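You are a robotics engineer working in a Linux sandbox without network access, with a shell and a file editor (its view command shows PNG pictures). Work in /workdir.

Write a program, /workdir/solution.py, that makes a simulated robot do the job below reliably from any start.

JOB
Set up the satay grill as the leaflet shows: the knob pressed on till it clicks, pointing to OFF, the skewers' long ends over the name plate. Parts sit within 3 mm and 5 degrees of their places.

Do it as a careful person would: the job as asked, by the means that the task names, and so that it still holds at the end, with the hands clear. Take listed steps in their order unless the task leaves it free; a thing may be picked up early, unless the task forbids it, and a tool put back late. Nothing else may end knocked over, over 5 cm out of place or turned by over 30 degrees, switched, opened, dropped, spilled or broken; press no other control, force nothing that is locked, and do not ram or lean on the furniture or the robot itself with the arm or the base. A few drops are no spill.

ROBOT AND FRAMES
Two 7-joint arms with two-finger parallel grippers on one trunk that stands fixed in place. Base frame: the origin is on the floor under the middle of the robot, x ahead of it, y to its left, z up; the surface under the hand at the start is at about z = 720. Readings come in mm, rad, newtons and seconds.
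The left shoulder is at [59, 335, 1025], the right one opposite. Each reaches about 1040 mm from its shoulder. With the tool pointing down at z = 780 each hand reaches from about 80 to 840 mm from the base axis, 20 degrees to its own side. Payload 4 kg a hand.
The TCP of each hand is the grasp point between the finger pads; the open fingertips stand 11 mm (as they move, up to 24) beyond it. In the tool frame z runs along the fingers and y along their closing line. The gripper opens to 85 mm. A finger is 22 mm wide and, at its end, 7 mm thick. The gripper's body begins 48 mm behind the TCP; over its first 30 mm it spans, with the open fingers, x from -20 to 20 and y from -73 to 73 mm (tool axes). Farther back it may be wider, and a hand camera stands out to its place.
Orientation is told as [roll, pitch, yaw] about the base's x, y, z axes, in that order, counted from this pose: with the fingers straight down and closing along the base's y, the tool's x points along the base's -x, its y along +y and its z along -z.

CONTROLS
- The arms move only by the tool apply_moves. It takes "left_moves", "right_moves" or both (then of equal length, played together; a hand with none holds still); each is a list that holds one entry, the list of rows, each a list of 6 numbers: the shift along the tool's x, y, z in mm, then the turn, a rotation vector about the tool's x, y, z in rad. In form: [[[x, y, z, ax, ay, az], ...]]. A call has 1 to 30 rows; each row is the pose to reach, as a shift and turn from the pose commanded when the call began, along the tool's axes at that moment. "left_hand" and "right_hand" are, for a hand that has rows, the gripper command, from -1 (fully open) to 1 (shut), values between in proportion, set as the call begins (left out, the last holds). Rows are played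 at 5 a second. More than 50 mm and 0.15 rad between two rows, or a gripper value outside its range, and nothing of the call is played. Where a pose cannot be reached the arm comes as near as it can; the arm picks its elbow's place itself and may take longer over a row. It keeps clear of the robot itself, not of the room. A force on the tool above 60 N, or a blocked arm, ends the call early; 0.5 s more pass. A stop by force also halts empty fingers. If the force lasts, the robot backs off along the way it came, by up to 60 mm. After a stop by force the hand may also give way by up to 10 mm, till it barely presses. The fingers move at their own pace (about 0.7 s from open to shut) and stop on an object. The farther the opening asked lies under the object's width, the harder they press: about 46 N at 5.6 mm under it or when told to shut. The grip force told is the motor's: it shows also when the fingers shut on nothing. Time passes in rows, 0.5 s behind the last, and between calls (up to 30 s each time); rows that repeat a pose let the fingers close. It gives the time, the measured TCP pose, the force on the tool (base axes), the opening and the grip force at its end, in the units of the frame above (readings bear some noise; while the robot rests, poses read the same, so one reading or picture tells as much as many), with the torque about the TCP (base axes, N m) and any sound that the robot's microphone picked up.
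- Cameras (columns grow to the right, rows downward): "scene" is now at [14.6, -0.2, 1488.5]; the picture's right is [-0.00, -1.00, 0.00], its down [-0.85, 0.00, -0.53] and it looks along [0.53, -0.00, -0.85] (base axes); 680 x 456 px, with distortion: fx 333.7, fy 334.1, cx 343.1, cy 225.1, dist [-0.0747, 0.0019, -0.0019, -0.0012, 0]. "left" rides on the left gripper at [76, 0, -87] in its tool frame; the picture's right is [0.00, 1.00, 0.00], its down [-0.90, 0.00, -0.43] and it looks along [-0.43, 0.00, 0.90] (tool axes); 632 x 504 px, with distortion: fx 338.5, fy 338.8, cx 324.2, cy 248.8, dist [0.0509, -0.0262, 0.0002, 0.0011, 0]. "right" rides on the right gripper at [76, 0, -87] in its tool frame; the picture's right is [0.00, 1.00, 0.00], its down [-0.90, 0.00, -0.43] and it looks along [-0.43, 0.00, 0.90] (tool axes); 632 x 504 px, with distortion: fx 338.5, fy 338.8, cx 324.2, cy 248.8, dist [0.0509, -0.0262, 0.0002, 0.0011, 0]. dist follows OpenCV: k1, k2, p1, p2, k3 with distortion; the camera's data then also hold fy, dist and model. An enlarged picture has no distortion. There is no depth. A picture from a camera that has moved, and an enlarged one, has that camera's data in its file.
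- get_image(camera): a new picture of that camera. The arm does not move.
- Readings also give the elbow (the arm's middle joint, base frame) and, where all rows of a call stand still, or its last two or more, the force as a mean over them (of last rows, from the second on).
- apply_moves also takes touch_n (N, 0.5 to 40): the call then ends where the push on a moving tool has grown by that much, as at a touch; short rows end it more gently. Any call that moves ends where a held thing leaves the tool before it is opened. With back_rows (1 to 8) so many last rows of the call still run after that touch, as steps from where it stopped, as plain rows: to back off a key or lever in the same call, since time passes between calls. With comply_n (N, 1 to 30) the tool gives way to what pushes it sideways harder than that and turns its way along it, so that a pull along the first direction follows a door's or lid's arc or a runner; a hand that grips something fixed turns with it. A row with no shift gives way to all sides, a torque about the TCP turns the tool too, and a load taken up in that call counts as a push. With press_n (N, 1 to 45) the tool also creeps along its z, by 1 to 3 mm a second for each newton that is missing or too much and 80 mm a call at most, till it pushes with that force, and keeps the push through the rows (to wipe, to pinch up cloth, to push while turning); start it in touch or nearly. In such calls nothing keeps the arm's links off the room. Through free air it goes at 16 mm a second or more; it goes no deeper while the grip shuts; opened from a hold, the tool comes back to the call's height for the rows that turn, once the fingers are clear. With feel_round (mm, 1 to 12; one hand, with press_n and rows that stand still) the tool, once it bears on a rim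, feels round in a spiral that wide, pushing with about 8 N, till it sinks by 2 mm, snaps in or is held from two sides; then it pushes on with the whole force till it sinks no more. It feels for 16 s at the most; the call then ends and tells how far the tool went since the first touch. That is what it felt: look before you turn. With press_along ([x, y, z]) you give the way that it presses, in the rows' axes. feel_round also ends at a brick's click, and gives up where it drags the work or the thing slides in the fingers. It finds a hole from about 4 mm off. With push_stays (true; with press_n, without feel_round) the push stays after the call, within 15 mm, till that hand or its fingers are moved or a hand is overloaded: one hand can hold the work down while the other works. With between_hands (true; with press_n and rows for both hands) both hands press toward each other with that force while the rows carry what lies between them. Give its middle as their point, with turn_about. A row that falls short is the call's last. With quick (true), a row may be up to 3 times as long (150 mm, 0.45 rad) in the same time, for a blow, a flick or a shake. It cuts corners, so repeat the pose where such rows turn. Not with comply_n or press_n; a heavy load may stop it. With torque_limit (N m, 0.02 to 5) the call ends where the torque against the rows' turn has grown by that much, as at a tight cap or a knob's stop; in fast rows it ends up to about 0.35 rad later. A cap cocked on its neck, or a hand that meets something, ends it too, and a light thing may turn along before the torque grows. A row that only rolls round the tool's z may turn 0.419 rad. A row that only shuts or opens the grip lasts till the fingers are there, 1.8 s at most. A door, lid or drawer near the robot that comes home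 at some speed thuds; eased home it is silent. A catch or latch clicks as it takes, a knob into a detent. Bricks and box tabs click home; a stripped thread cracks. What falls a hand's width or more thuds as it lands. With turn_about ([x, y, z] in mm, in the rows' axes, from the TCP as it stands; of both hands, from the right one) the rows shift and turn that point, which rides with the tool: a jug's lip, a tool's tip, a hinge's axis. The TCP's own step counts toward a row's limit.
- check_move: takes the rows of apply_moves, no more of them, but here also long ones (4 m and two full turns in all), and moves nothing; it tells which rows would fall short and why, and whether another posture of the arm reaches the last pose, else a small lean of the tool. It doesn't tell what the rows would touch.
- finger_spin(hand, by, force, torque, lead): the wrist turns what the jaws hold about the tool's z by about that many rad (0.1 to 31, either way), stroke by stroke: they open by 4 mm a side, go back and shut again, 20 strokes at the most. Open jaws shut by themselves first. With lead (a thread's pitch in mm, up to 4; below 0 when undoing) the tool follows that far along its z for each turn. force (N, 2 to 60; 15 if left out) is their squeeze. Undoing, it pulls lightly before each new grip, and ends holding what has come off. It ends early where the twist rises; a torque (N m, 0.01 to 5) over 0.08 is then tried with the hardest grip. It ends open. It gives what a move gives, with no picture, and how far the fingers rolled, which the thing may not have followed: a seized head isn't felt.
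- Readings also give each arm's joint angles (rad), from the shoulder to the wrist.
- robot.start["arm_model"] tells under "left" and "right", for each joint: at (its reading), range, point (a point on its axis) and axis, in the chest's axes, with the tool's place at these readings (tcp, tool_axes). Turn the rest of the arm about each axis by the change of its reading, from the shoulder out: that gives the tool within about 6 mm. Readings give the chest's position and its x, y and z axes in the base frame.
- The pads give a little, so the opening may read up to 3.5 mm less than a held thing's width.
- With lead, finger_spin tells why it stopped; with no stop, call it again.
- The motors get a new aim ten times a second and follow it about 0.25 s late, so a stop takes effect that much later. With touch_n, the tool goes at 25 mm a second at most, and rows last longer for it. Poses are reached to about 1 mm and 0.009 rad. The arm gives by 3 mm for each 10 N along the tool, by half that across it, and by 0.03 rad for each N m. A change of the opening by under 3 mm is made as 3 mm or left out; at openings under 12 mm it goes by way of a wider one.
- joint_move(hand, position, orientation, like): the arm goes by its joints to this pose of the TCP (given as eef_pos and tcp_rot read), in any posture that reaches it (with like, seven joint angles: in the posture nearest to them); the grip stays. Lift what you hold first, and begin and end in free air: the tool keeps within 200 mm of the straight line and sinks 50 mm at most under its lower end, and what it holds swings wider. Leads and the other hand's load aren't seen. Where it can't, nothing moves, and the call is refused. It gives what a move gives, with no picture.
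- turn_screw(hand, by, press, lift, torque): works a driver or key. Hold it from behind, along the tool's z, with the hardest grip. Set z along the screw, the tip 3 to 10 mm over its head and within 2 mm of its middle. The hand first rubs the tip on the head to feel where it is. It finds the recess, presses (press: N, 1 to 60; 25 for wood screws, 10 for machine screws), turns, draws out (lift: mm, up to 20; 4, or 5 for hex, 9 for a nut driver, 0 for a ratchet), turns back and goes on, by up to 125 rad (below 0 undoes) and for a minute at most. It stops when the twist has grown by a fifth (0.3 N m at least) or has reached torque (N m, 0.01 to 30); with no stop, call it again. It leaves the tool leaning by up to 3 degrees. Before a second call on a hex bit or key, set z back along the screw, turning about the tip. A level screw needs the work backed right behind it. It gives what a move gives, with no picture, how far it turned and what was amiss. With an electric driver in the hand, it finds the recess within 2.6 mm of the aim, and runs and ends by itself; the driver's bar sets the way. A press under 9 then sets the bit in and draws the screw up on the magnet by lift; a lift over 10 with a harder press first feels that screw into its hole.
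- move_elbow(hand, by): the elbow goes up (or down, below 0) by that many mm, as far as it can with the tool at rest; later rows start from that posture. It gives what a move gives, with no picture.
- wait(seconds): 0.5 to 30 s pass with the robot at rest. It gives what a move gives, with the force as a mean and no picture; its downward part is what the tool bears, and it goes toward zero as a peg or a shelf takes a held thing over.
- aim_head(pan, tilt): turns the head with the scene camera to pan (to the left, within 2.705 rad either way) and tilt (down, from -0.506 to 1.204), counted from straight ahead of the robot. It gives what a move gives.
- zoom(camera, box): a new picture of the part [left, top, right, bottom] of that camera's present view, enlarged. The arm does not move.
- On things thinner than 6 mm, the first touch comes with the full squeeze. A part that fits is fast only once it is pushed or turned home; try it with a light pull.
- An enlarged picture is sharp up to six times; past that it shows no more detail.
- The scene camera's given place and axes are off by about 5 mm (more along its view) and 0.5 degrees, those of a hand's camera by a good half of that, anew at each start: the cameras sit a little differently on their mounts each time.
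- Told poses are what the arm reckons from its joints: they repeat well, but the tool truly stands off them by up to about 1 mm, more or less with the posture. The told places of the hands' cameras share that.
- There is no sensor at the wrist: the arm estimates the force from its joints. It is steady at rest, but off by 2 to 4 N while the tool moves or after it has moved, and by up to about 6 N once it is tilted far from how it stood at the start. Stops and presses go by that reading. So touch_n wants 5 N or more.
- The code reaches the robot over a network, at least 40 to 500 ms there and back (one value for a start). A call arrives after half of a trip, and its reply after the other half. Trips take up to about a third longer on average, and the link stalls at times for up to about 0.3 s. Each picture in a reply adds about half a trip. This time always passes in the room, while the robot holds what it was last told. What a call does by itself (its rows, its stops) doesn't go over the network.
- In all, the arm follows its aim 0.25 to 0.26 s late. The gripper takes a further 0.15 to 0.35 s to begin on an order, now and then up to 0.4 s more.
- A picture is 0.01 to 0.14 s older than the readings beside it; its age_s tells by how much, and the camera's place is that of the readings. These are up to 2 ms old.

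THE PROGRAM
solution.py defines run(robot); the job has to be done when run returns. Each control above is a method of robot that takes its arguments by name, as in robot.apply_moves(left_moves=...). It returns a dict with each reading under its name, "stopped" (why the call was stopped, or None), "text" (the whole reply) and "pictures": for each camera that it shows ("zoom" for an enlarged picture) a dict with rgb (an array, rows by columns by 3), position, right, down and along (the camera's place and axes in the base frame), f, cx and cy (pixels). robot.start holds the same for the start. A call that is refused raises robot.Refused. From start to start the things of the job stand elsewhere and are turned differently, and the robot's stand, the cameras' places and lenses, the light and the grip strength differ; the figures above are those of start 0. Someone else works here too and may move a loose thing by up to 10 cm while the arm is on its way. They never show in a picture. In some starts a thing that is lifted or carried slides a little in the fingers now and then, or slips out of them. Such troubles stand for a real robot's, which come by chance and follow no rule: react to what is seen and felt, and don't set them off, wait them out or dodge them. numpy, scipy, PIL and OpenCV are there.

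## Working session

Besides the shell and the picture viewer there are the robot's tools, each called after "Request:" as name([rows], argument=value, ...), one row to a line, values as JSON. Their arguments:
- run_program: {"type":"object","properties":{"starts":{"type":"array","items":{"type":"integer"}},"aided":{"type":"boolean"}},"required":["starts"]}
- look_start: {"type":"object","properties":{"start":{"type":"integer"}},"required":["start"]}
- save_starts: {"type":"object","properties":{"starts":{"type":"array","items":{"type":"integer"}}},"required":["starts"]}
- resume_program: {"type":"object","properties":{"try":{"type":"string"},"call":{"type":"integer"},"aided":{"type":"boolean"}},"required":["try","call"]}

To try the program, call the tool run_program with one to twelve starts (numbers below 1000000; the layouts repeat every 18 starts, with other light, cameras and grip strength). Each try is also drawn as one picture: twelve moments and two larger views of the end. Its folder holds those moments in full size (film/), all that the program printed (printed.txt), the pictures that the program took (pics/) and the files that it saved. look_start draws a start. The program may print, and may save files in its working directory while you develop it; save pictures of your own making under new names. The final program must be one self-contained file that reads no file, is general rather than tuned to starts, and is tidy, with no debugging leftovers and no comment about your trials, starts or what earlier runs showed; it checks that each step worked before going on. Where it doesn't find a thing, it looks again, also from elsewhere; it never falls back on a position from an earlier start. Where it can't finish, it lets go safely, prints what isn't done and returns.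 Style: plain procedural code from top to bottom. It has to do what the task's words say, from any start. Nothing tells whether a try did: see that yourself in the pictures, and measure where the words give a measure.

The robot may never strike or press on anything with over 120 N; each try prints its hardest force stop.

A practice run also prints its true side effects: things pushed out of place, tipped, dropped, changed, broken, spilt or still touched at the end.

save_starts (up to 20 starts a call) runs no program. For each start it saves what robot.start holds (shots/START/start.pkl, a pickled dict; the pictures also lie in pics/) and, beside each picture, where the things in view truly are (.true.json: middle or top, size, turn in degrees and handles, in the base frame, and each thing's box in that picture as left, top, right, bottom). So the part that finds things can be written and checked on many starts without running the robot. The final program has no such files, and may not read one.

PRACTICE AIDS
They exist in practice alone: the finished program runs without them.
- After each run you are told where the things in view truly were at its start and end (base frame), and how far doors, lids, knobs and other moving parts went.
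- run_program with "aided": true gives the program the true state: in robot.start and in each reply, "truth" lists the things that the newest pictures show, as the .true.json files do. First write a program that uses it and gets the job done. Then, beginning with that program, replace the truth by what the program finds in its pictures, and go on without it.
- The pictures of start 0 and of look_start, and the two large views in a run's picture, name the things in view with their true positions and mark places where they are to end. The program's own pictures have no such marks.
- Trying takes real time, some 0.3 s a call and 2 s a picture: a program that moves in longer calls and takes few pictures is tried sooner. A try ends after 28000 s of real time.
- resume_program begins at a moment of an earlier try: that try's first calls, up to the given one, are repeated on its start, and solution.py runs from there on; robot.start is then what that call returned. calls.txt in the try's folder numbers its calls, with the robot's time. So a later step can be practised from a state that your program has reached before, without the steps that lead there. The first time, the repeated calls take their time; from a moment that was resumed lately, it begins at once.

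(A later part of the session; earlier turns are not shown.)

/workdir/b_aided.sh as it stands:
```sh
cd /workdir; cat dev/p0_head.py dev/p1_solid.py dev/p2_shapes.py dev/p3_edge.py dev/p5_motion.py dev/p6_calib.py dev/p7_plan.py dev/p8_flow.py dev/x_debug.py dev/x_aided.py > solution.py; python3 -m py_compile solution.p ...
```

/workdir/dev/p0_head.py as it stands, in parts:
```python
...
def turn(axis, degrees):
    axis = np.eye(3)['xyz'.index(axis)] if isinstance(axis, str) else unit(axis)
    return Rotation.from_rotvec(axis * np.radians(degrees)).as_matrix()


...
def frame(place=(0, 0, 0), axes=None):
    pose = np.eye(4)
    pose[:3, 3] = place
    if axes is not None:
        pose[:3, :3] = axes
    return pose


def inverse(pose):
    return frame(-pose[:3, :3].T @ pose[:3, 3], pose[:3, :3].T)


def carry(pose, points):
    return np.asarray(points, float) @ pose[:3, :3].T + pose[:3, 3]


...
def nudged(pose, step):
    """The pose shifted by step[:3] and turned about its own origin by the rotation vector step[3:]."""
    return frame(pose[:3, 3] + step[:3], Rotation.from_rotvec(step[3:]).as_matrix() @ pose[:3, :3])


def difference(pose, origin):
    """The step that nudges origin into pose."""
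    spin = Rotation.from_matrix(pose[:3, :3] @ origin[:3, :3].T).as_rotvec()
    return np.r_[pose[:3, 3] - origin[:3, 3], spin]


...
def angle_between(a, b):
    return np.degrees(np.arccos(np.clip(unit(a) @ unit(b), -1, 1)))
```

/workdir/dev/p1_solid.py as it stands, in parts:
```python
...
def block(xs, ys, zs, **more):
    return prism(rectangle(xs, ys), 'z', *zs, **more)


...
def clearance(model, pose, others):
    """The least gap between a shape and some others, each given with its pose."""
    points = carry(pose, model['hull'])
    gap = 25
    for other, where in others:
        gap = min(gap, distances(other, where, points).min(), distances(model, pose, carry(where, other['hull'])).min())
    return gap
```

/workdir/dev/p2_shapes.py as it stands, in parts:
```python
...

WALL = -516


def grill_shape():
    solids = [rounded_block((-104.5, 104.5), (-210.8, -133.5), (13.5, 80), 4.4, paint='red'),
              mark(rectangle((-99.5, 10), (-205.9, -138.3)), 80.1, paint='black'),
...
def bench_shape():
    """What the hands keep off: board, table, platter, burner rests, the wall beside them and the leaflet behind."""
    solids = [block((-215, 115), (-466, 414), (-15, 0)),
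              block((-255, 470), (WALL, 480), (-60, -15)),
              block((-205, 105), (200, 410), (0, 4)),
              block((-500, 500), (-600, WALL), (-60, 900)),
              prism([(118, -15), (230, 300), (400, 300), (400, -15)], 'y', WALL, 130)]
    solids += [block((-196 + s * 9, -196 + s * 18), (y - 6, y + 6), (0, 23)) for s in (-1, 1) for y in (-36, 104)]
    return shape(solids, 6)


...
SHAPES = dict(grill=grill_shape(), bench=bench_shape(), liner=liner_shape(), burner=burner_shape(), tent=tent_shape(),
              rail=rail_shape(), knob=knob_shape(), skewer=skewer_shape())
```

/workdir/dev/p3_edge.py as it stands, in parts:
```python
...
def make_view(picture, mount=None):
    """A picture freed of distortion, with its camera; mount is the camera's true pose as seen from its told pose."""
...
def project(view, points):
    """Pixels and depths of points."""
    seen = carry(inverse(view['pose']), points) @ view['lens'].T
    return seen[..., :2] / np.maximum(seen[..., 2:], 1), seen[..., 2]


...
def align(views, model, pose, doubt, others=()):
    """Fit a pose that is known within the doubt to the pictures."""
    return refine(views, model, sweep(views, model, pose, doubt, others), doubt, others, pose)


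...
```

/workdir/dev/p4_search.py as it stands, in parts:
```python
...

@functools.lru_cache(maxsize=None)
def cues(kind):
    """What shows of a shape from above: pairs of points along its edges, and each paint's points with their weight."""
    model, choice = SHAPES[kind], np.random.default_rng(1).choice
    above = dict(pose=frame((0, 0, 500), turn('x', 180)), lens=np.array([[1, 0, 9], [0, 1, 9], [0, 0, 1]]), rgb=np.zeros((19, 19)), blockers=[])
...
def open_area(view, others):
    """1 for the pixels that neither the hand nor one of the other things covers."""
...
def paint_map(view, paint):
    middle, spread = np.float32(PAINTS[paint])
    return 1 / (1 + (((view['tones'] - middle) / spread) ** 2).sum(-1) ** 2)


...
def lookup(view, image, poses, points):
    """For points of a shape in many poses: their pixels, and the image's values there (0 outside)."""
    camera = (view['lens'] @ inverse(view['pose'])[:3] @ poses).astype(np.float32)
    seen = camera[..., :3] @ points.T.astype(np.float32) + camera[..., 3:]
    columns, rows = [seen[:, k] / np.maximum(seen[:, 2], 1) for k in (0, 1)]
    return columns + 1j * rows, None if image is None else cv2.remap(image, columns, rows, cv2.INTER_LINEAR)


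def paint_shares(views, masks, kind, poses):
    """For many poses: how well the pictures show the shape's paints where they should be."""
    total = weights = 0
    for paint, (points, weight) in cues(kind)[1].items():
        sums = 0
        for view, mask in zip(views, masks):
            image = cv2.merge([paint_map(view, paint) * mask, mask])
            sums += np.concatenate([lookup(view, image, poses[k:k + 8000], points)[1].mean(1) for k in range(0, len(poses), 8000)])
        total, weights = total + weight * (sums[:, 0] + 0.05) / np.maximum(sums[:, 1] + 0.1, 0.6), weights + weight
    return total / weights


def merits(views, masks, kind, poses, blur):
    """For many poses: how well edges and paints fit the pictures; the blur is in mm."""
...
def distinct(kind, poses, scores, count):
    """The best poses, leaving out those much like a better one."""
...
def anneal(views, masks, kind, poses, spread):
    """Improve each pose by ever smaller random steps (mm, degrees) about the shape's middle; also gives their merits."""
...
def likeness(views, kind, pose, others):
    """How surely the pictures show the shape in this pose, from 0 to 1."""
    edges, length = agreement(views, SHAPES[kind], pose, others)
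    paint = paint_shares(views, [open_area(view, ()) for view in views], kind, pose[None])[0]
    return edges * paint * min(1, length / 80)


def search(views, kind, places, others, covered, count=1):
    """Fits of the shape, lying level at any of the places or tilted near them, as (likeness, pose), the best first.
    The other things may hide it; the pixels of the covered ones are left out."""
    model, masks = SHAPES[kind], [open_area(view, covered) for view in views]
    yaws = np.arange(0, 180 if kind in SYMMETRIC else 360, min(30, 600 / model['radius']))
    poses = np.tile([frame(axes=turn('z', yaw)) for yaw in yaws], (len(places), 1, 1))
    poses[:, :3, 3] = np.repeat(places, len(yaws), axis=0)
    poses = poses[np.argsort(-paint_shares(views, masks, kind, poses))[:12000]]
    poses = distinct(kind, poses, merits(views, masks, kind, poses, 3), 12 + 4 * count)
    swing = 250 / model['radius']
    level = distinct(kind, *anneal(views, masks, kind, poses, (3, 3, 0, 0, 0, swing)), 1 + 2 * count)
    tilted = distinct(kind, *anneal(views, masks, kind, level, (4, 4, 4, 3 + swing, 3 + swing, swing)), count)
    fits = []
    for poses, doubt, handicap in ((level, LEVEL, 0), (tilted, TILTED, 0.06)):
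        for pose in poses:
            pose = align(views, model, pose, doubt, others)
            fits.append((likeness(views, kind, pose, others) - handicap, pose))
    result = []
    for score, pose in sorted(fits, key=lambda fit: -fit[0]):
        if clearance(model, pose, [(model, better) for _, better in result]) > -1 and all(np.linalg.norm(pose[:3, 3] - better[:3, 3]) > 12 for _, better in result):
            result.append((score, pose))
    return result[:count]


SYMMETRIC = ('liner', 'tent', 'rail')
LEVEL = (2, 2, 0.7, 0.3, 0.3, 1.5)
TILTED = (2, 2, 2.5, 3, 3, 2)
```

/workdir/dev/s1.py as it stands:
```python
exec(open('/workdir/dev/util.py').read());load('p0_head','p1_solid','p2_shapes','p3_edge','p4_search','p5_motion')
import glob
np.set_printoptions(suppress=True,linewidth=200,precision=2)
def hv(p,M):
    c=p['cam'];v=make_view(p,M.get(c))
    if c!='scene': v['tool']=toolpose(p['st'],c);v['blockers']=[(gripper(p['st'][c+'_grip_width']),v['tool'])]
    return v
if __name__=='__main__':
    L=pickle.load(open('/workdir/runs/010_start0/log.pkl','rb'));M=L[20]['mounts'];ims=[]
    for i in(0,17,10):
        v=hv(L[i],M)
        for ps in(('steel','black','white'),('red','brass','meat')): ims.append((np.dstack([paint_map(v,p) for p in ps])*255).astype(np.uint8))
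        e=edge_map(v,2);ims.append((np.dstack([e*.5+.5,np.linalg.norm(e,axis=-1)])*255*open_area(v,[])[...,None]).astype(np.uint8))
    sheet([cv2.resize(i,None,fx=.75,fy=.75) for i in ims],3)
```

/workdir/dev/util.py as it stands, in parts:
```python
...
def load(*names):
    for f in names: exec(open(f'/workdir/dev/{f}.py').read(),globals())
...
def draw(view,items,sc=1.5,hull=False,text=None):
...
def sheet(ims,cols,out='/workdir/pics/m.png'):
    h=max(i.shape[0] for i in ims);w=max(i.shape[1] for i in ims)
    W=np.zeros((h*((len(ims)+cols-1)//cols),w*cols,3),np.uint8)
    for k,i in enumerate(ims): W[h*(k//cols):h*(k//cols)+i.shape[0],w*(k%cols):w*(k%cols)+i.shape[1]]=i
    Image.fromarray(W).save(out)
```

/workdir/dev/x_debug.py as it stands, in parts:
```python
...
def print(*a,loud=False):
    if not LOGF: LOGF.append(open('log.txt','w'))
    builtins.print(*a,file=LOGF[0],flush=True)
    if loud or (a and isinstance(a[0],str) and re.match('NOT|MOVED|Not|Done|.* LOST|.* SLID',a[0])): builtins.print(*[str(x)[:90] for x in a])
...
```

View /workdir/pics/m.png

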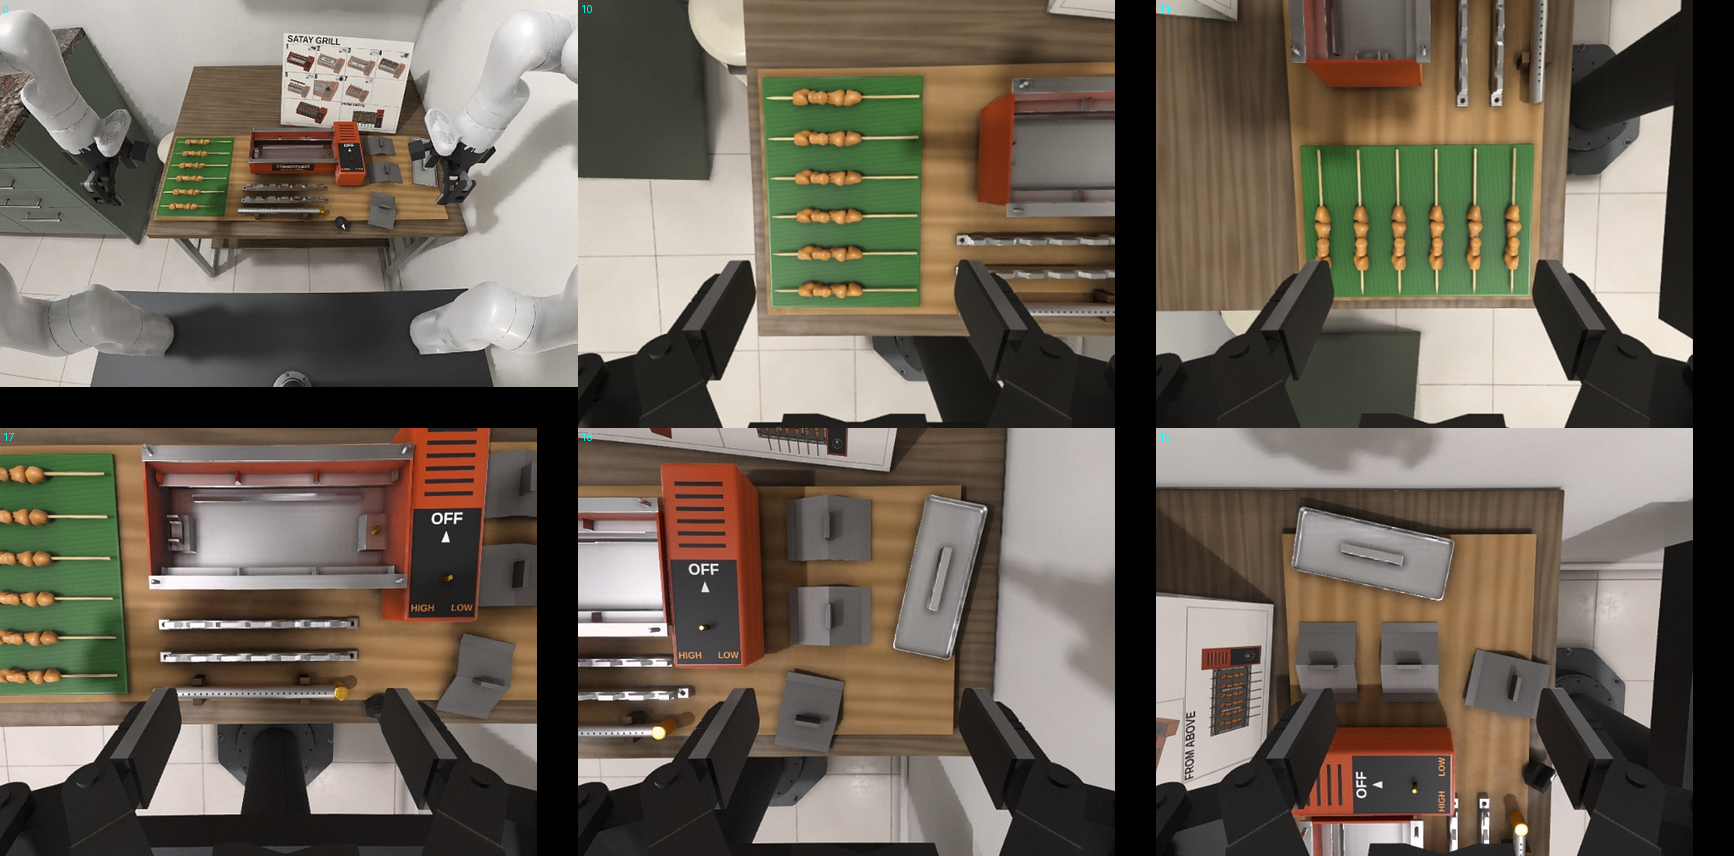

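```bash
cd /workdir; python3 - <<'E'
s=open('dev/p2_shapes.py').read()
s=s.replace('''WALL = -516
''','''WALL = -516
TABLE = (-255, 470), (WALL, 480), (-60, -15)
BOARD = (-215, 115), (-466, 414), (-15, 0)
PLATTER = (-205, 105), (200, 410), (0, 4)
''')
s=s.replace('''    solids = [block((-215, 115), (-466, 414), (-15, 0)),
              block((-255, 470), (WALL, 480), (-60, -15)),
              block((-205, 105), (200, 410), (0, 4)),
''','''    solids = [block(*TABLE), block(*BOARD), block(*PLATTER),
''')
open('dev/p2_shapes.py','w').write(s)
s=open('dev/p4_search.py').read()
i=s.index('def search(')
s=s[:i]+'''def lying(kind, places, yaws=None):
    """Level poses at all the places, turned all ways."""
    if yaws is None:
        yaws = np.arange(0, 180 if kind in SYMMETRIC else 360, min(30, 600 / SHAPES[kind]['radius']))
    poses = np.tile([frame(axes=turn('z', yaw)) for yaw in yaws], (len(places), 1, 1))
    poses[:, :3, 3] = np.repeat(places, len(yaws), axis=0)
    return poses


def painted(views, masks, kind, places):
    """The places at which some view shows the shape's main paint."""
    paint, (points, _) = max(cues(kind)[1].items(), key=lambda item: item[1][1])
    poses, middle = lying(kind, places, [0]), np.array([[0, 0, points[:, 2].mean()]])
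    images = [cv2.dilate(paint_map(view, paint) * mask, np.ones((5, 5))) for view, mask in zip(views, masks)]
    return places[np.max([lookup(view, image, poses, middle)[1][:, 0] for view, image in zip(views, images)], axis=0) > 0.4]


def search(views, masks, kind, poses, others, count=1):
    """Fits of the shape in or tilted near any of the poses, as (likeness, pose), the best first; the other things may hide it."""
    if not len(poses):
        return []
    model = SHAPES[kind]
    poses = poses[np.argsort(-paint_shares(views, masks, kind, poses))[:12000]]
    poses = distinct(kind, poses, merits(views, masks, kind, poses, 3), 12 + 4 * count)
    swing = 250 / model['radius']
    level = distinct(kind, *anneal(views, masks, kind, poses, (3, 3, 0, 0, 0, swing)), 1 + 2 * count)
    tilted = distinct(kind, *anneal(views, masks, kind, level, (4, 4, 4, 3 + swing, 3 + swing, swing)), count)
    fits = []
    for poses, doubt, handicap in ((level, LEVEL, 0), (tilted, TILTED, 0.06)):
        for pose in poses:
            pose = align(views, model, pose, doubt, others)
            fits.append((likeness(views, kind, pose, others) - handicap, pose))
    result = []
    for score, pose in sorted(fits, key=lambda fit: -fit[0]):
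        if clearance(model, pose, [(model, better) for _, better in result]) > -1 and all(np.linalg.norm(pose[:3, 3] - better[:3, 3]) > 12 for _, better in result):
            result.append((score, pose))
    return result[:count]
'''
s=s.replace('''

@functools.lru_cache(maxsize=None)
def cues''','''SYMMETRIC = ('liner', 'tent', 'rail')
LEVEL = (2, 2, 0.7, 0.3, 0.3, 1.5)
TILTED = (2, 2, 2.5, 3, 3, 2)


@functools.lru_cache(maxsize=None)
def cues''')
open('dev/p4_search.py','w').write(s)
E
cat > dev/s2.py <<'E'
exec(open('/workdir/dev/s1.py').read().split("if __name__")[0])
def grid(xs,ys,step): return np.stack(np.meshgrid(np.arange(*xs,step),np.arange(*ys,step)),-1).reshape(-1,2)
for d in sorted(glob.glob('/workdir/runs/010_start*')+glob.glob('/workdir/runs/011_start*')):
    L=pickle.load(open(d+'/log.pkl','rb'));G=L[20]['grill']
    t=time.time();v=make_view(L[0]);g=grid((380,900),(-400,300),8)
    r=search([v],[open_area(v,[])],'grill',lying('grill',np.c_[g,np.full(len(g),735)],np.arange(-30,31,3)),[],2)
    print(d[-11:],[(round(s,2),difference(p,G)[:3].round(1),np.degrees(difference(p,G)[3:]).round(1)) for s,p in r],round(time.time()-t,1))
E
export OMP_NUM_THREADS=1 OPENBLAS_NUM_THREADS=1; python3 dev/s2.py
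```

```text
/010_start0 [(np.float64(0.45), array([15.7, -2.9, -0.5]), array([ 0. , -0.1,  0.2]))] 2.1
010_start13 [(np.float64(0.41), array([-2.2, -4.4, -0.8]), array([0. , 0. , 0.5])), (np.float64(0.08), array([ -81.8, -349.9,   -0.6]), array([-0. , -0. , -9.2]))] 2.1
010_start14 [(np.float64(0.44), array([-3.5,  1.8, -0.4]), array([ 0.1,  0. , -0.4]))] 2.2
010_start17 [(np.float64(0.32), array([-7.4, 10.5, -1.2]), array([ 0.1, -0.1,  0.4]))] 2.1
010_start22 [(np.float64(0.45), array([ 5.3, -1.4, -0.1]), array([ 0. , -0.1,  0.3]))] 2.2
010_start26 [(np.float64(0.4), array([-6.8, -1.4, -1.5]), array([ 0. ,  0.1, -0.8]))] 2.2
/010_start6 [(np.float64(0.37), array([-10. ,  -0.2,  -0.8]), array([0. , 0.1, 0.6]))] 2.1
/010_start7 [(np.float64(0.4), array([-12.7,  -3. ,  -0.8]), array([0. , 0.1, 1.2]))] 2.2
011_start18 [(np.float64(0.43), array([ 1.6,  9.5, -1. ]), array([ 0.1,  0.1, -0.1]))] 2.2
011_start24 [(np.float64(0.42), array([-1.1, -0.6, -1.3]), array([0. , 0. , 0.2]))] 2.2
011_start25 [(np.float64(0.48), array([2.3, 6.8, 0.2]), array([ 0. , -0.1,  0.2]))] 2.1
```

```bash
cd /workdir; cat > dev/s3.py <<'E'
exec(open('/workdir/dev/s1.py').read().split("if __name__")[0])
def grid(xs,ys,step): return np.stack(np.meshgrid(np.arange(*xs,step),np.arange(*ys,step)),-1).reshape(-1,2)
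REST=dict(liner=0,burner=24,tent=0,rail=0,knob=0,skewer=9)
def ground(kind,xs,ys,G):
    g=grid(xs,ys,5);z=np.full(len(g),-15.)
    for X,Y,Z in(BOARD,PLATTER): z[(g>(X[0],Y[0])).all(1)&(g<(X[1],Y[1])).all(1)]=Z[1]
    return carry(G,np.c_[g,z+REST[kind]])
for d in sorted(glob.glob('/workdir/runs/010_start*')+glob.glob('/workdir/runs/011_start*'))[int(sys.argv[1]):int(sys.argv[2])]:
    L=pickle.load(open(d+'/log.pkl','rb'));G=L[20]['grill'];M=L[20]['mounts'];P=L[20]['parts']
    known=[(SHAPES['grill'],G)];print(d[-11:]);ims=[]
    R=[hv(L[i],M) for i in(17,18,19)];Lf=[hv(L[i],M) for i in(10,11)]
    for kind,n in(('liner',1),('tent',3),('burner',1),('rail',2),('knob',1),('skewer',6)):
        t=time.time();V=Lf if kind=='skewer' else R
        masks=[open_area(v,known) for v in V]
        pl=painted(V,masks,kind,ground(kind,(-260,140),(-510,470),G))
        r=search(V,masks,kind,lying(kind,pl),known,n+1)
        out=[]
        for s,p in r:
            e=min((difference(p,q['pose']@frame(axes=turn('z',a))) for q in P if q['kind']==kind for a in((0,180) if kind in SYMMETRIC else(0,))),key=lambda e:np.linalg.norm(e*(1,1,1,20,20,20)))
            out.append(f"{s:.2f}:{np.linalg.norm(e[:3]):.0f}/{np.degrees(np.linalg.norm(e[3:])):.0f}")
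        print('  ',kind,len(pl),*out,round(time.time()-t,1),'s')
        known+=[(SHAPES[kind],p) for s,p in r[:n]]
    sheet([draw(v,known,1) for v in R+Lf[:1]],2,f'/workdir/pics/s_{d[-11:].strip("/")}.png')
E
export OMP_NUM_THREADS=1 OPENBLAS_NUM_THREADS=1; (python3 dev/s3.py 0 6 > /tmp/a.txt 2>&1 & python3 dev/s3.py 6 11 > /tmp/b.txt 2>&1; wait); cat /tmp/a.txt /tmp/b.txt
```

```text
/010_start0
   liner 3960 0.85:2/0 0.29:289/1 3.8 s
   tent 3313 0.59:1/0 0.54:2/7 0.54:0/0 0.32:394/13 4.1 s
   burner 2580 0.31:2/1 0.18:49/180 4.6 s
   rail 2373 0.47:1/0 0.42:1/0 4.1 s
   knob 721 0.39:12/66 3.2 s
   skewer 1219 0.84:2/0 0.84:2/0 0.83:2/0 0.81:2/0 0.75:1/0 0.68:3/0 0.40:157/180 3.8 s
010_start13
   liner 3815 0.81:2/1 0.33:17/4 3.6 s
   tent 3104 0.63:1/0 0.62:1/0 0.54:1/0 0.19:39/0 4.2 s
   burner 2193 0.39:1/0 0.28:28/180 4.7 s
   rail 1937 0.37:1/0 0.36:1/0 4.2 s
   knob 534 0.47:1/2 0.12:75/117 3.7 s
   skewer 1924 0.78:1/0 0.75:0/0 0.75:0/0 0.68:1/0 0.64:5/0 0.62:5/0 0.43:159/180 3.8 s
010_start14
   liner 3871 0.56:2/2 0.27:220/84 3.4 s
   tent 3258 0.68:1/0 0.62:1/0 0.52:1/0 0.25:430/90 4.8 s
   burner 2336 0.36:1/1 0.19:91/180 4.3 s
   rail 2219 0.39:1/0 0.38:1/0 4.0 s
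   knob 387 0.41:1/4 3.2 s
   skewer 1990 0.81:1/0 0.80:1/0 0.78:1/0 0.70:1/0 0.69:1/0 0.62:1/0 0.47:158/180 4.1 s
010_start17
   liner 3828 0.82:2/0 0.31:169/90 3.6 s
   tent 3062 0.73:1/0 0.69:1/0 0.57:1/0 0.27:43/0 4.4 s
   burner 2201 0.42:1/0 0.32:20/180 5.2 s
   rail 1937 0.42:1/0 0.38:1/0 5.5 s
   knob 386 0.45:2/3 3.4 s
   skewer 1763 0.65:1/0 0.64:2/0 0.63:2/0 0.61:2/0 0.61:2/0 0.59:2/0 0.37:158/180 4.2 s
010_start22
   liner 4076 0.83:1/0 0.30:197/80 4.0 s
   tent 3364 0.72:1/0 0.65:1/0 0.54:1/0 0.23:22/2 5.3 s
   burner 2541 0.45:1/0 0.29:42/180 4.8 s
   rail 2309 0.45:1/0 0.43:1/0 6.1 s
   knob 538 0.53:1/0 0.11:101/86 3.8 s
   skewer 1534 0.85:1/0 0.84:1/0 0.79:1/0 0.78:1/0 0.73:1/0 0.68:1/4 0.40:158/180 3.9 s
010_start26
   liner 4120 0.80:3/0 0.28:168/90 3.5 s
   tent 3465 0.67:2/0 0.64:2/0 0.51:2/0 0.37:13/1 4.3 s
   burner 2693 0.32:2/1 0.16:92/180 4.4 s
   rail 2436 0.42:1/0 0.40:1/0 4.2 s
   knob 696 0.47:1/1 0.10:126/15 4.2 s
   skewer 882 0.80:2/0 0.79:2/0 0.79:2/0 0.76:2/0 0.72:2/0 0.70:2/0 0.36:159/180 3.9 s
/010_start6
   liner 3852 0.86:1/0 0.22:189/5 3.8 s
   tent 3112 0.73:1/0 0.58:1/1 0.52:1/0 0.30:431/89 4.2 s
   burner 2278 0.44:2/0 0.28:49/180 4.5 s
   rail 1985 0.44:1/0 0.39:1/0 4.5 s
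   knob 475 0.52:1/1 0.09:90/126 3.5 s
   skewer 1993 0.71:1/0 0.68:1/0 0.67:1/0 0.67:1/0 0.63:1/0 0.60:1/0 0.40:158/180 3.9 s
/010_start7
   liner 3855 0.82:2/0 0.27:169/90 3.6 s
   tent 3159 0.71:1/0 0.64:1/0 0.54:1/0 0.29:43/0 4.3 s
   burner 2268 0.45:1/0 0.28:49/179 4.7 s
   rail 2040 0.45:1/0 0.44:1/0 4.2 s
   knob 580 0.22:13/170 3.4 s
   skewer 1532 0.85:1/0 0.83:1/0 0.83:1/0 0.77:1/0 0.74:1/0 0.72:1/0 0.40:158/180 3.8 s
011_start18
   liner 4106 0.74:3/0 0.27:192/78 3.5 s
   tent 3433 0.59:2/0 0.52:1/0 0.50:2/7 0.27:391/12 4.1 s
   burner 2767 0.43:1/0 0.22:39/180 4.6 s
   rail 2473 0.39:1/0 0.38:1/0 4.1 s
   knob 517 0.41:13/51 3.7 s
   skewer 810 0.64:2/0 0.64:2/0 0.59:2/0 0.57:2/0 0.55:1/0 0.54:2/0 0.33:157/179 3.6 s
011_start24
   liner 4044 0.83:3/0 0.21:229/83 3.7 s
   tent 3366 0.69:1/0 0.59:1/1 0.53:1/0 0.20:430/88 4.5 s
   burner 2507 0.39:1/0 0.17:60/179 4.7 s
   rail 2304 0.44:1/0 0.37:1/0 4.3 s
   knob 435 0.40:0/2 0.06:80/175 4.5 s
   skewer 1203 0.75:2/0 0.71:2/0 0.71:2/0 0.67:2/0 0.65:1/0 0.61:2/0 0.34:158/180 5.0 s
011_start25
   liner 3776 0.78:1/0 0.29:169/90 5.1 s
   tent 3138 0.70:1/0 0.60:1/0 0.48:1/0 0.27:429/88 4.6 s
   burner 2257 0.40:1/0 0.11:99/0 4.9 s
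   rail 2028 0.47:1/0 0.42:1/0 4.4 s
   knob 665 0.27:11/120 3.7 s
   skewer 1454 0.83:1/0 0.81:1/0 0.80:1/0 0.77:0/0 0.76:1/0 0.74:1/0 0.40:158/180 4.1 s
```

View /workdir/pics/s_010_start7.png

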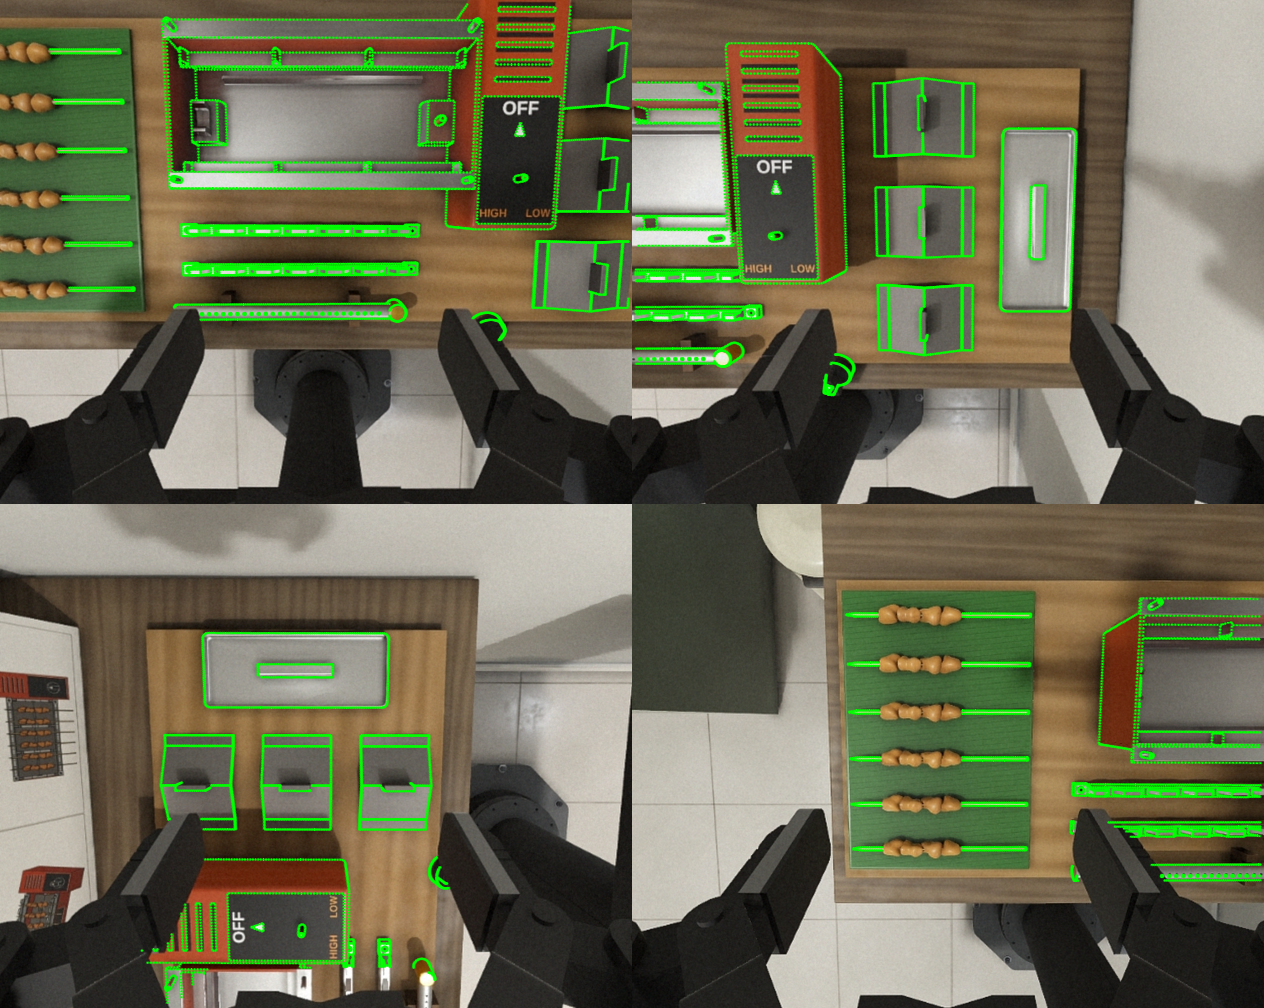

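```bash
cd /workdir; python3 - <<'E'
s=open('dev/p4_search.py').read()
s=s.replace('''        total, weights = total + weight * (sums[:, 0] + 0.05) / np.maximum(sums[:, 1] + 0.1, 0.6), weights + weight
    return total / weights
''','''        total, weights = total + weight * np.log(0.1 + 0.9 * (sums[:, 0] + 0.05) / np.maximum(sums[:, 1] + 0.1, 0.6)), weights + weight
    return np.exp(total / weights)
''')
i=s.index('def search(')
s=s[:i]+'''def best_fits(views, kind, level, tilted, others, count=1):
    """The shape fitted near level and near tilted poses, as (likeness, pose), the best first; the other things may hide it."""
    model, fits, result = SHAPES[kind], [], []
    for poses, doubt, handicap in ((level, LEVEL, 0), (tilted, TILTED, 0.06)):
        for pose in poses:
            pose = align(views, model, pose, doubt, others)
            fits.append((likeness(views, kind, pose, others) - handicap, pose))
    for score, pose in sorted(fits, key=lambda fit: -fit[0]):
        if all(clearance(model, pose, [(model, better)]) > -1 and np.linalg.norm(pose[:3, 3] - better[:3, 3]) > 12 for _, better in result):
            result.append((score, pose))
    return result[:count]


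def search(views, masks, kind, poses, others, count=1):
    """The best fits of the shape in any of the level poses or tilted near them."""
    if not len(poses):
        return []
    poses = poses[np.argsort(-paint_shares(views, masks, kind, poses))[:12000]]
    poses = distinct(kind, poses, merits(views, masks, kind, poses, 3), 12 + 4 * count)
    swing = 250 / SHAPES[kind]['radius']
    level = distinct(kind, *anneal(views, masks, kind, poses, (3, 3, 0, 0, 0, swing)), 1 + 2 * count)
    tilted = distinct(kind, *anneal(views, masks, kind, level, (4, 4, 4, 3 + swing, 3 + swing, swing)), count)
    return best_fits(views, kind, level, tilted, others, count)
'''
open('dev/p4_search.py','w').write(s)
E
cat > dev/s4.py <<'E'
exec(open('/workdir/dev/s1.py').read().split("if __name__")[0])
import collections
rng=np.random.default_rng(0);S=collections.defaultdict(list)
for d in sorted(glob.glob('/workdir/runs/010_start*'))[int(sys.argv[1])::2]:
    L=pickle.load(open(d+'/log.pkl','rb'))
    for i,p in enumerate(L):
        for what,(kind,pose,n) in p.get('fits',{}).items():
            if what not in('located','hover'): continue
            if kind=='skewer' and n%3: continue
            v=hv(p,p['mounts']);others=[(SHAPES['grill'],p['grill'])]+[(SHAPES[q['kind']],q['pose']) for j,q in enumerate(p['parts']) if j!=n]
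            seated=abs(carry(inverse(p['grill']),pose[:3,3])[0])<70 and abs(carry(inverse(p['grill']),pose[:3,3])[1])<190
            key=(kind,'seated' if seated and what=='located' else what)
            def f(q):
                if what=='hover':
                    q=align([v],SHAPES[kind],q,(1,1,.4,.2,.2,.3),others);return likeness([v],kind,q,others),q
                return best_fits([v],kind,[q],[q],others)[0]
            s,q=f(pose);bad=[]
            for k in range(3):
                a=rng.uniform(0,7);r=rng.choice([8,15,40]);w=nudged(pose,np.r_[r*np.cos(a),r*np.sin(a),0,0,0,rng.normal()*.05*(k>0)])
                sb,qb=f(w)
                if np.linalg.norm(difference(qb,pose)[:3])>4: bad.append((sb,*(inverse(pose)@qb)[:2,3]))
            S[key].append((s,max(bad,default=(0,0,0)),np.linalg.norm(difference(q,pose)[:3]),d[-7:],i))
pickle.dump(dict(S),open(f'/tmp/s4_{sys.argv[1]}.pkl','wb'))
E
export OMP_NUM_THREADS=1 OPENBLAS_NUM_THREADS=1; time (python3 dev/s4.py 0 & python3 dev/s4.py 1; wait); python3 - <<'E'
import pickle,numpy as np
np.set_printoptions(suppress=True,linewidth=200,precision=2)
A,B=[pickle.load(open(f'/tmp/s4_{i}.pkl','rb')) for i in(0,1)]
for k in A:
    r=A[k]+B.get(k,[]);s=np.array([x[0] for x in r]);b=sorted([x[1] for x in r])[::-1];w=min(r)
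    print(k,len(r),'true',np.percentile(s,[0,10,50,100]),w[3:],'move',round(max(x[2] for x in r),1),'false',np.array(b[:3]).round(2).tolist())
E
```

```text
('liner', 'located') 12 true [0.83 0.84 0.87 0.89] ('start26', 20) move 0.3 false [[0.59, 8.25, -0.01], [0.48, -13.83, -0.02], [0.45, -13.15, -0.0]]
('liner', 'hover') 7 true [0.59 0.68 0.76 0.85] ('start14', 21) move 0.1 false [[0.62, -4.27, -0.02], [0.59, -4.31, 0.02], [0.49, 5.78, 0.01]]
('liner', 'seated') 7 true [0.63 0.7  0.79 0.8 ] ('start14', 24) move 0.2 false [[0.63, 4.92, -0.02], [0.6, 9.15, 0.01], [0.34, 10.82, -11.38]]
('burner', 'located') 8 true [0.56 0.58 0.64 0.68] ('start26', 25) move 0.2 false [[0.46, 7.44, -0.01], [0.44, 7.44, -0.02], [0.37, 14.81, 0.02]]
('burner', 'hover') 8 true [0.61 0.61 0.65 0.68] ('start26', 26) move 0.1 false [[0.12, -2.04, -8.43], [0.11, -12.96, -8.37], [0.1, -1.81, -8.1]]
('burner', 'seated') 8 true [0.39 0.47 0.54 0.59] ('start13', 31) move 0.2 false [[0.42, 7.28, 0.0], [0.34, 5.88, -0.0], [0.34, -10.18, 0.63]]
('tent', 'located') 25 true [0.57 0.6  0.64 0.75] ('start26', 41) move 0.3 false [[0.37, 0.09, 12.18], [0.3, 0.53, 12.22], [0.3, -0.22, 12.12]]
('tent', 'hover') 25 true [0.56 0.58 0.61 0.73] ('start26', 42) move 0.1 false [[0.4, 0.13, 12.2], [0.3, 0.89, -12.1], [0.29, 1.25, 12.23]]
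('tent', 'seated') 24 true [0.43 0.48 0.55 0.62] ('start26', 35) move 0.4 false [[0.45, 7.24, 0.04], [0.44, 8.0, -0.02], [0.43, -7.78, 0.01]]
('rail', 'located') 16 true [0.44 0.45 0.49 0.59] ('start26', 51) move 0.4 false [[0.39, -4.04, 0.07], [0.38, -14.12, 0.06], [0.35, -13.8, -0.05]]
('rail', 'hover') 16 true [0.49 0.51 0.56 0.67] ('start13', 53) move 0.3 false [[0.43, -7.15, 0.0], [0.36, 15.33, -0.03], [0.34, 6.07, -0.06]]
('rail', 'seated') 16 true [0.38 0.41 0.46 0.53] ('start17', 50) move 0.4 false [[0.38, 4.29, 0.03], [0.33, -4.34, 0.04], [0.3, -8.12, 0.04]]
('knob', 'located') 14 true [0.55 0.57 0.64 0.76] ('start14', 56) move 0.2 false [[0.09, -0.45, -11.46], [0.09, -11.86, 0.25], [0.08, 7.26, 1.15]]
('skewer', 'located') 16 true [0.64 0.65 0.72 0.78] ('start17', 67) move 0.3 false [[0.64, 4.51, -0.0], [0.52, 4.07, 0.06], [0.52, 5.18, 0.0]]
('skewer', 'hover') 16 true [0.66 0.7  0.77 0.81] ('start17', 83) move 0.2 false [[0.58, -7.16, 0.12], [0.57, -7.2, 0.11], [0.48, -7.27, -0.93]]
('skewer', 'seated') 16 true [0.51 0.6  0.63 0.7 ] ('start14', 86) move 0.4 false [[0.53, 7.78, 37.82], [0.48, 10.69, -0.08], [0.47, -10.04, 38.7]]
('knob', 'hover') 6 true [0.51 0.55 0.62 0.74] ('start26', 57) move 0.1 false [[0.14, -5.78, -1.73], [0.13, -6.86, -3.22], [0.09, 7.56, -0.6]]
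('knob', 'seated') 6 true [0.41 0.42 0.44 0.52] ('start14', 60) move 1.5 false [[0.08, 0.85, -11.49], [0.07, 31.29, -22.06], [0.07, 17.95, -0.14]]
real	1m9.856s
user	2m14.575s
sys	0m1.865s
```

```bash
cd /workdir; cat dev/h1.py; grep -h "grill #" runs/010_start*/log.txt | awk '{k=$1; gsub(/[\[\]]/," "); n=split($0,a," "); print k,a[n-1],a[n]}' | sort -k1,1 -k2,2n | awk '{c[$1]++; if(c[$1]<=3) print; m[$1]=$2} END{for(k in m) print "max",k,m[k]}'
```

```text
exec(open('/workdir/dev/util.py').read());load('p0_head','p1_solid','p2_shapes','p3_edge','p5_motion')
import glob
np.set_printoptions(suppress=True,linewidth=200,precision=1)
NAMES={'drip liner':'liner','burner tube':'burner','flame tent':'tent','notched rail':'rail','grill knob':'knob','satay skewer':'skewer','grill body':'grill'}
def tr(p): T=p['truth'];return T['things'] if isinstance(T,dict) else T
def follow(view,kind,held,others):
    model=SHAPES[kind];start=view['tool']@held
    tight=(0.3,0.7,0.3,0.1,0.2,0.3) if kind=='skewer' else (0.6,0.6,0.8,2 if kind=='burner' else .1,0.6,0.2)
    c=[(refine([view],model,shifted(start,(0,0,-s)),tight,others),0.04*(s>0)) for s in np.arange(0,13,1.5)]
    c.append((align([view],model,start,(3,.7,4,tight[3],4,.2),others),.1))
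    sc=[agreement([view],model,p,others)[0]-h for p,h in c];k=int(np.argmax(sc))
    return c[k][0],k,sc
if __name__=='__main__':
  E={}
  for run in sorted(glob.glob('/workdir/runs/01[01]_*')):
    L=pickle.load(open(run+'/log.pkl','rb'));held=None
    for i,p in enumerate(L):
        f=p.get('fits',{}).get('held')
        if not f: held=None;continue
        kind,old,j=f;c=p['cam'];v=make_view(p,p['mounts'][c]);v['tool']=toolpose(p['st'],c);v['blockers']=[(gripper(p['st'][c+'_grip_width']),v['tool'])]
        WORLD.update(parts=p['parts'],grill=p['grill'])
        if held is None: held=p['parts'][j]['held']
        pose,k,sc=follow(v,kind,held,things(p['parts'][j]));held=inverse(v['tool'])@pose
        ts=[t for t in tr(p) if NAMES.get(t['name'])==kind]
        if not ts: continue
        cen=lambda q:carry(q,SHAPES[kind]['box'].mean(0))
        t=min(ts,key=lambda t:np.linalg.norm(t['centre']-cen(pose)))
        e,e0=cen(pose)-t['centre'],cen(old)-t['centre'];E.setdefault(kind,[]).append(np.r_[e,e0,sc[k]])
        if k>0 or np.abs(e).max()>2: print(run[-11:],i,kind,k,'err',e,'old',e0,np.round(sc,2).tolist())
  for k,e in E.items(): e=np.array(e);print(k,len(e),e.mean(0),e.std(0).round(2),e[:,-1].min())
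burner 0.63 1826.62
burner 0.63 1985.17
burner 0.63 2074.92
knob 0.64 1649.21
knob 0.65 1412.88
knob 0.66 1404.92
liner 0.55 984.89
liner 0.56 5350.16
liner 0.57 1076.11
rail 0.57 3021.09
rail 0.57 3024.21
rail 0.57 3447.86
skewer 0.44 3267.62
skewer 0.44 3504.39
skewer 0.46 3456.02
tent 0.53 2545.16
tent 0.53 2578.04
tent 0.54 2539.68
max liner 0.67
max rail 0.83
max tent 0.79
max knob 0.74
max skewer 0.76
max burner 0.77
```

```bash
cd /workdir; cat > dev/s5.py <<'E'
exec(open('/workdir/dev/s1.py').read().split("if __name__")[0])
exec(open('/workdir/dev/s3.py').read().split("for d in")[0].split('\n',1)[1])
ims=[];seen=set()
for d in sorted(glob.glob('/workdir/runs/01[01]_start*')):
    L=pickle.load(open(d+'/log.pkl','rb'))
    for i,p in enumerate(L):
        f=p.get('fits',{}).get('located')
        if not f or f[0]=='skewer' or angle_between(f[1][:3,2],(0,0,1))<4 or (d,f[0]) in seen: continue
        kind,pose,n=f;G=p['grill'];seen.add((d,kind))
        v=hv(p,p['mounts']);others=[(SHAPES['grill'],G)]+[(SHAPES[q['kind']],q['pose']) for j,q in enumerate(p['parts']) if j!=n]
        c=carry(inverse(G),pose[:3,3]);masks=[open_area(v,others)];out=[]
        for k in range(3):
            t=time.time()
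            r=search([v],masks,kind,lying(kind,painted([v],masks,kind,ground(kind,(c[0]-130+k,c[0]+130),(c[1]-130+k,c[1]+130),G))),others)
            s,q=r[0];e=min((difference(q,pose@frame(axes=turn('z',a))) for a in((0,180) if kind in SYMMETRIC else(0,))),key=lambda e:np.linalg.norm(e[3:]))
            out.append(f"{s:.2f}:{np.linalg.norm(e[:3]):.1f}/{np.degrees(np.linalg.norm(e[3:])):.1f} t{angle_between(q[:3,2],(0,0,1)):.0f}")
        print(d[-11:],i,kind,'tilt',round(angle_between(pose[:3,2],(0,0,1))),round(likeness([v],kind,pose,others),2),out,round(time.time()-t,1))
        im=draw(v,[(SHAPES[kind],q)],2);u=(project(v,q[:3,3])[0]*2).astype(int);h=130 if kind=='knob' else 330
        ims.append(cv2.resize(im[max(0,u[1]-h):u[1]+h,max(0,u[0]-h):u[0]+h],(330,330),interpolation=cv2.INTER_AREA))
sheet(ims,4)
E
export OMP_NUM_THREADS=1 OPENBLAS_NUM_THREADS=1; python3 dev/s5.py; grep -h "_hand': 1.0" runs/010_start13/log.txt | sed 's/.* w \([0-9.]*\) .*/\1/' | tr '\n' ' '
```

```text
/010_start0 31 tent tilt 8 0.58 ['0.52:0.0/0.0 t8', '0.52:0.1/0.1 t8', '0.52:0.1/0.1 t8'] 1.0
/010_start0 57 knob tilt 38 0.76 ['0.33:9.9/15.8 t27', '0.59:1.3/5.6 t37', '0.21:11.5/29.1 t31'] 1.1
010_start14 20 liner tilt 14 0.84 ['0.77:0.1/0.2 t14', '0.77:0.2/0.3 t14', '0.78:0.0/0.1 t14'] 1.3
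/010_start7 58 knob tilt 38 0.56 ['0.19:14.5/177.1 t0', '0.30:5.7/23.4 t37', '0.28:12.3/5.8 t36'] 1.1
011_start18 29 tent tilt 8 0.55 ['0.49:0.2/0.1 t8', '0.49:0.0/0.0 t8', '0.49:0.1/0.1 t8'] 0.9
011_start18 64 knob tilt 38 0.52 ['0.17:25.8/78.5 t0', '0.17:25.8/78.6 t0', '0.17:25.8/78.4 t0'] 1.0
011_start25 56 knob tilt 38 0.67 ['0.20:26.1/58.4 t0', '0.20:26.1/58.6 t0', '0.20:26.1/58.6 t0'] 1.1
12.0 15.6 6.0 6.0 6.0 10.0 10.0 12.0 2.8 2.8 2.8 2.8 2.8 2.8 
```

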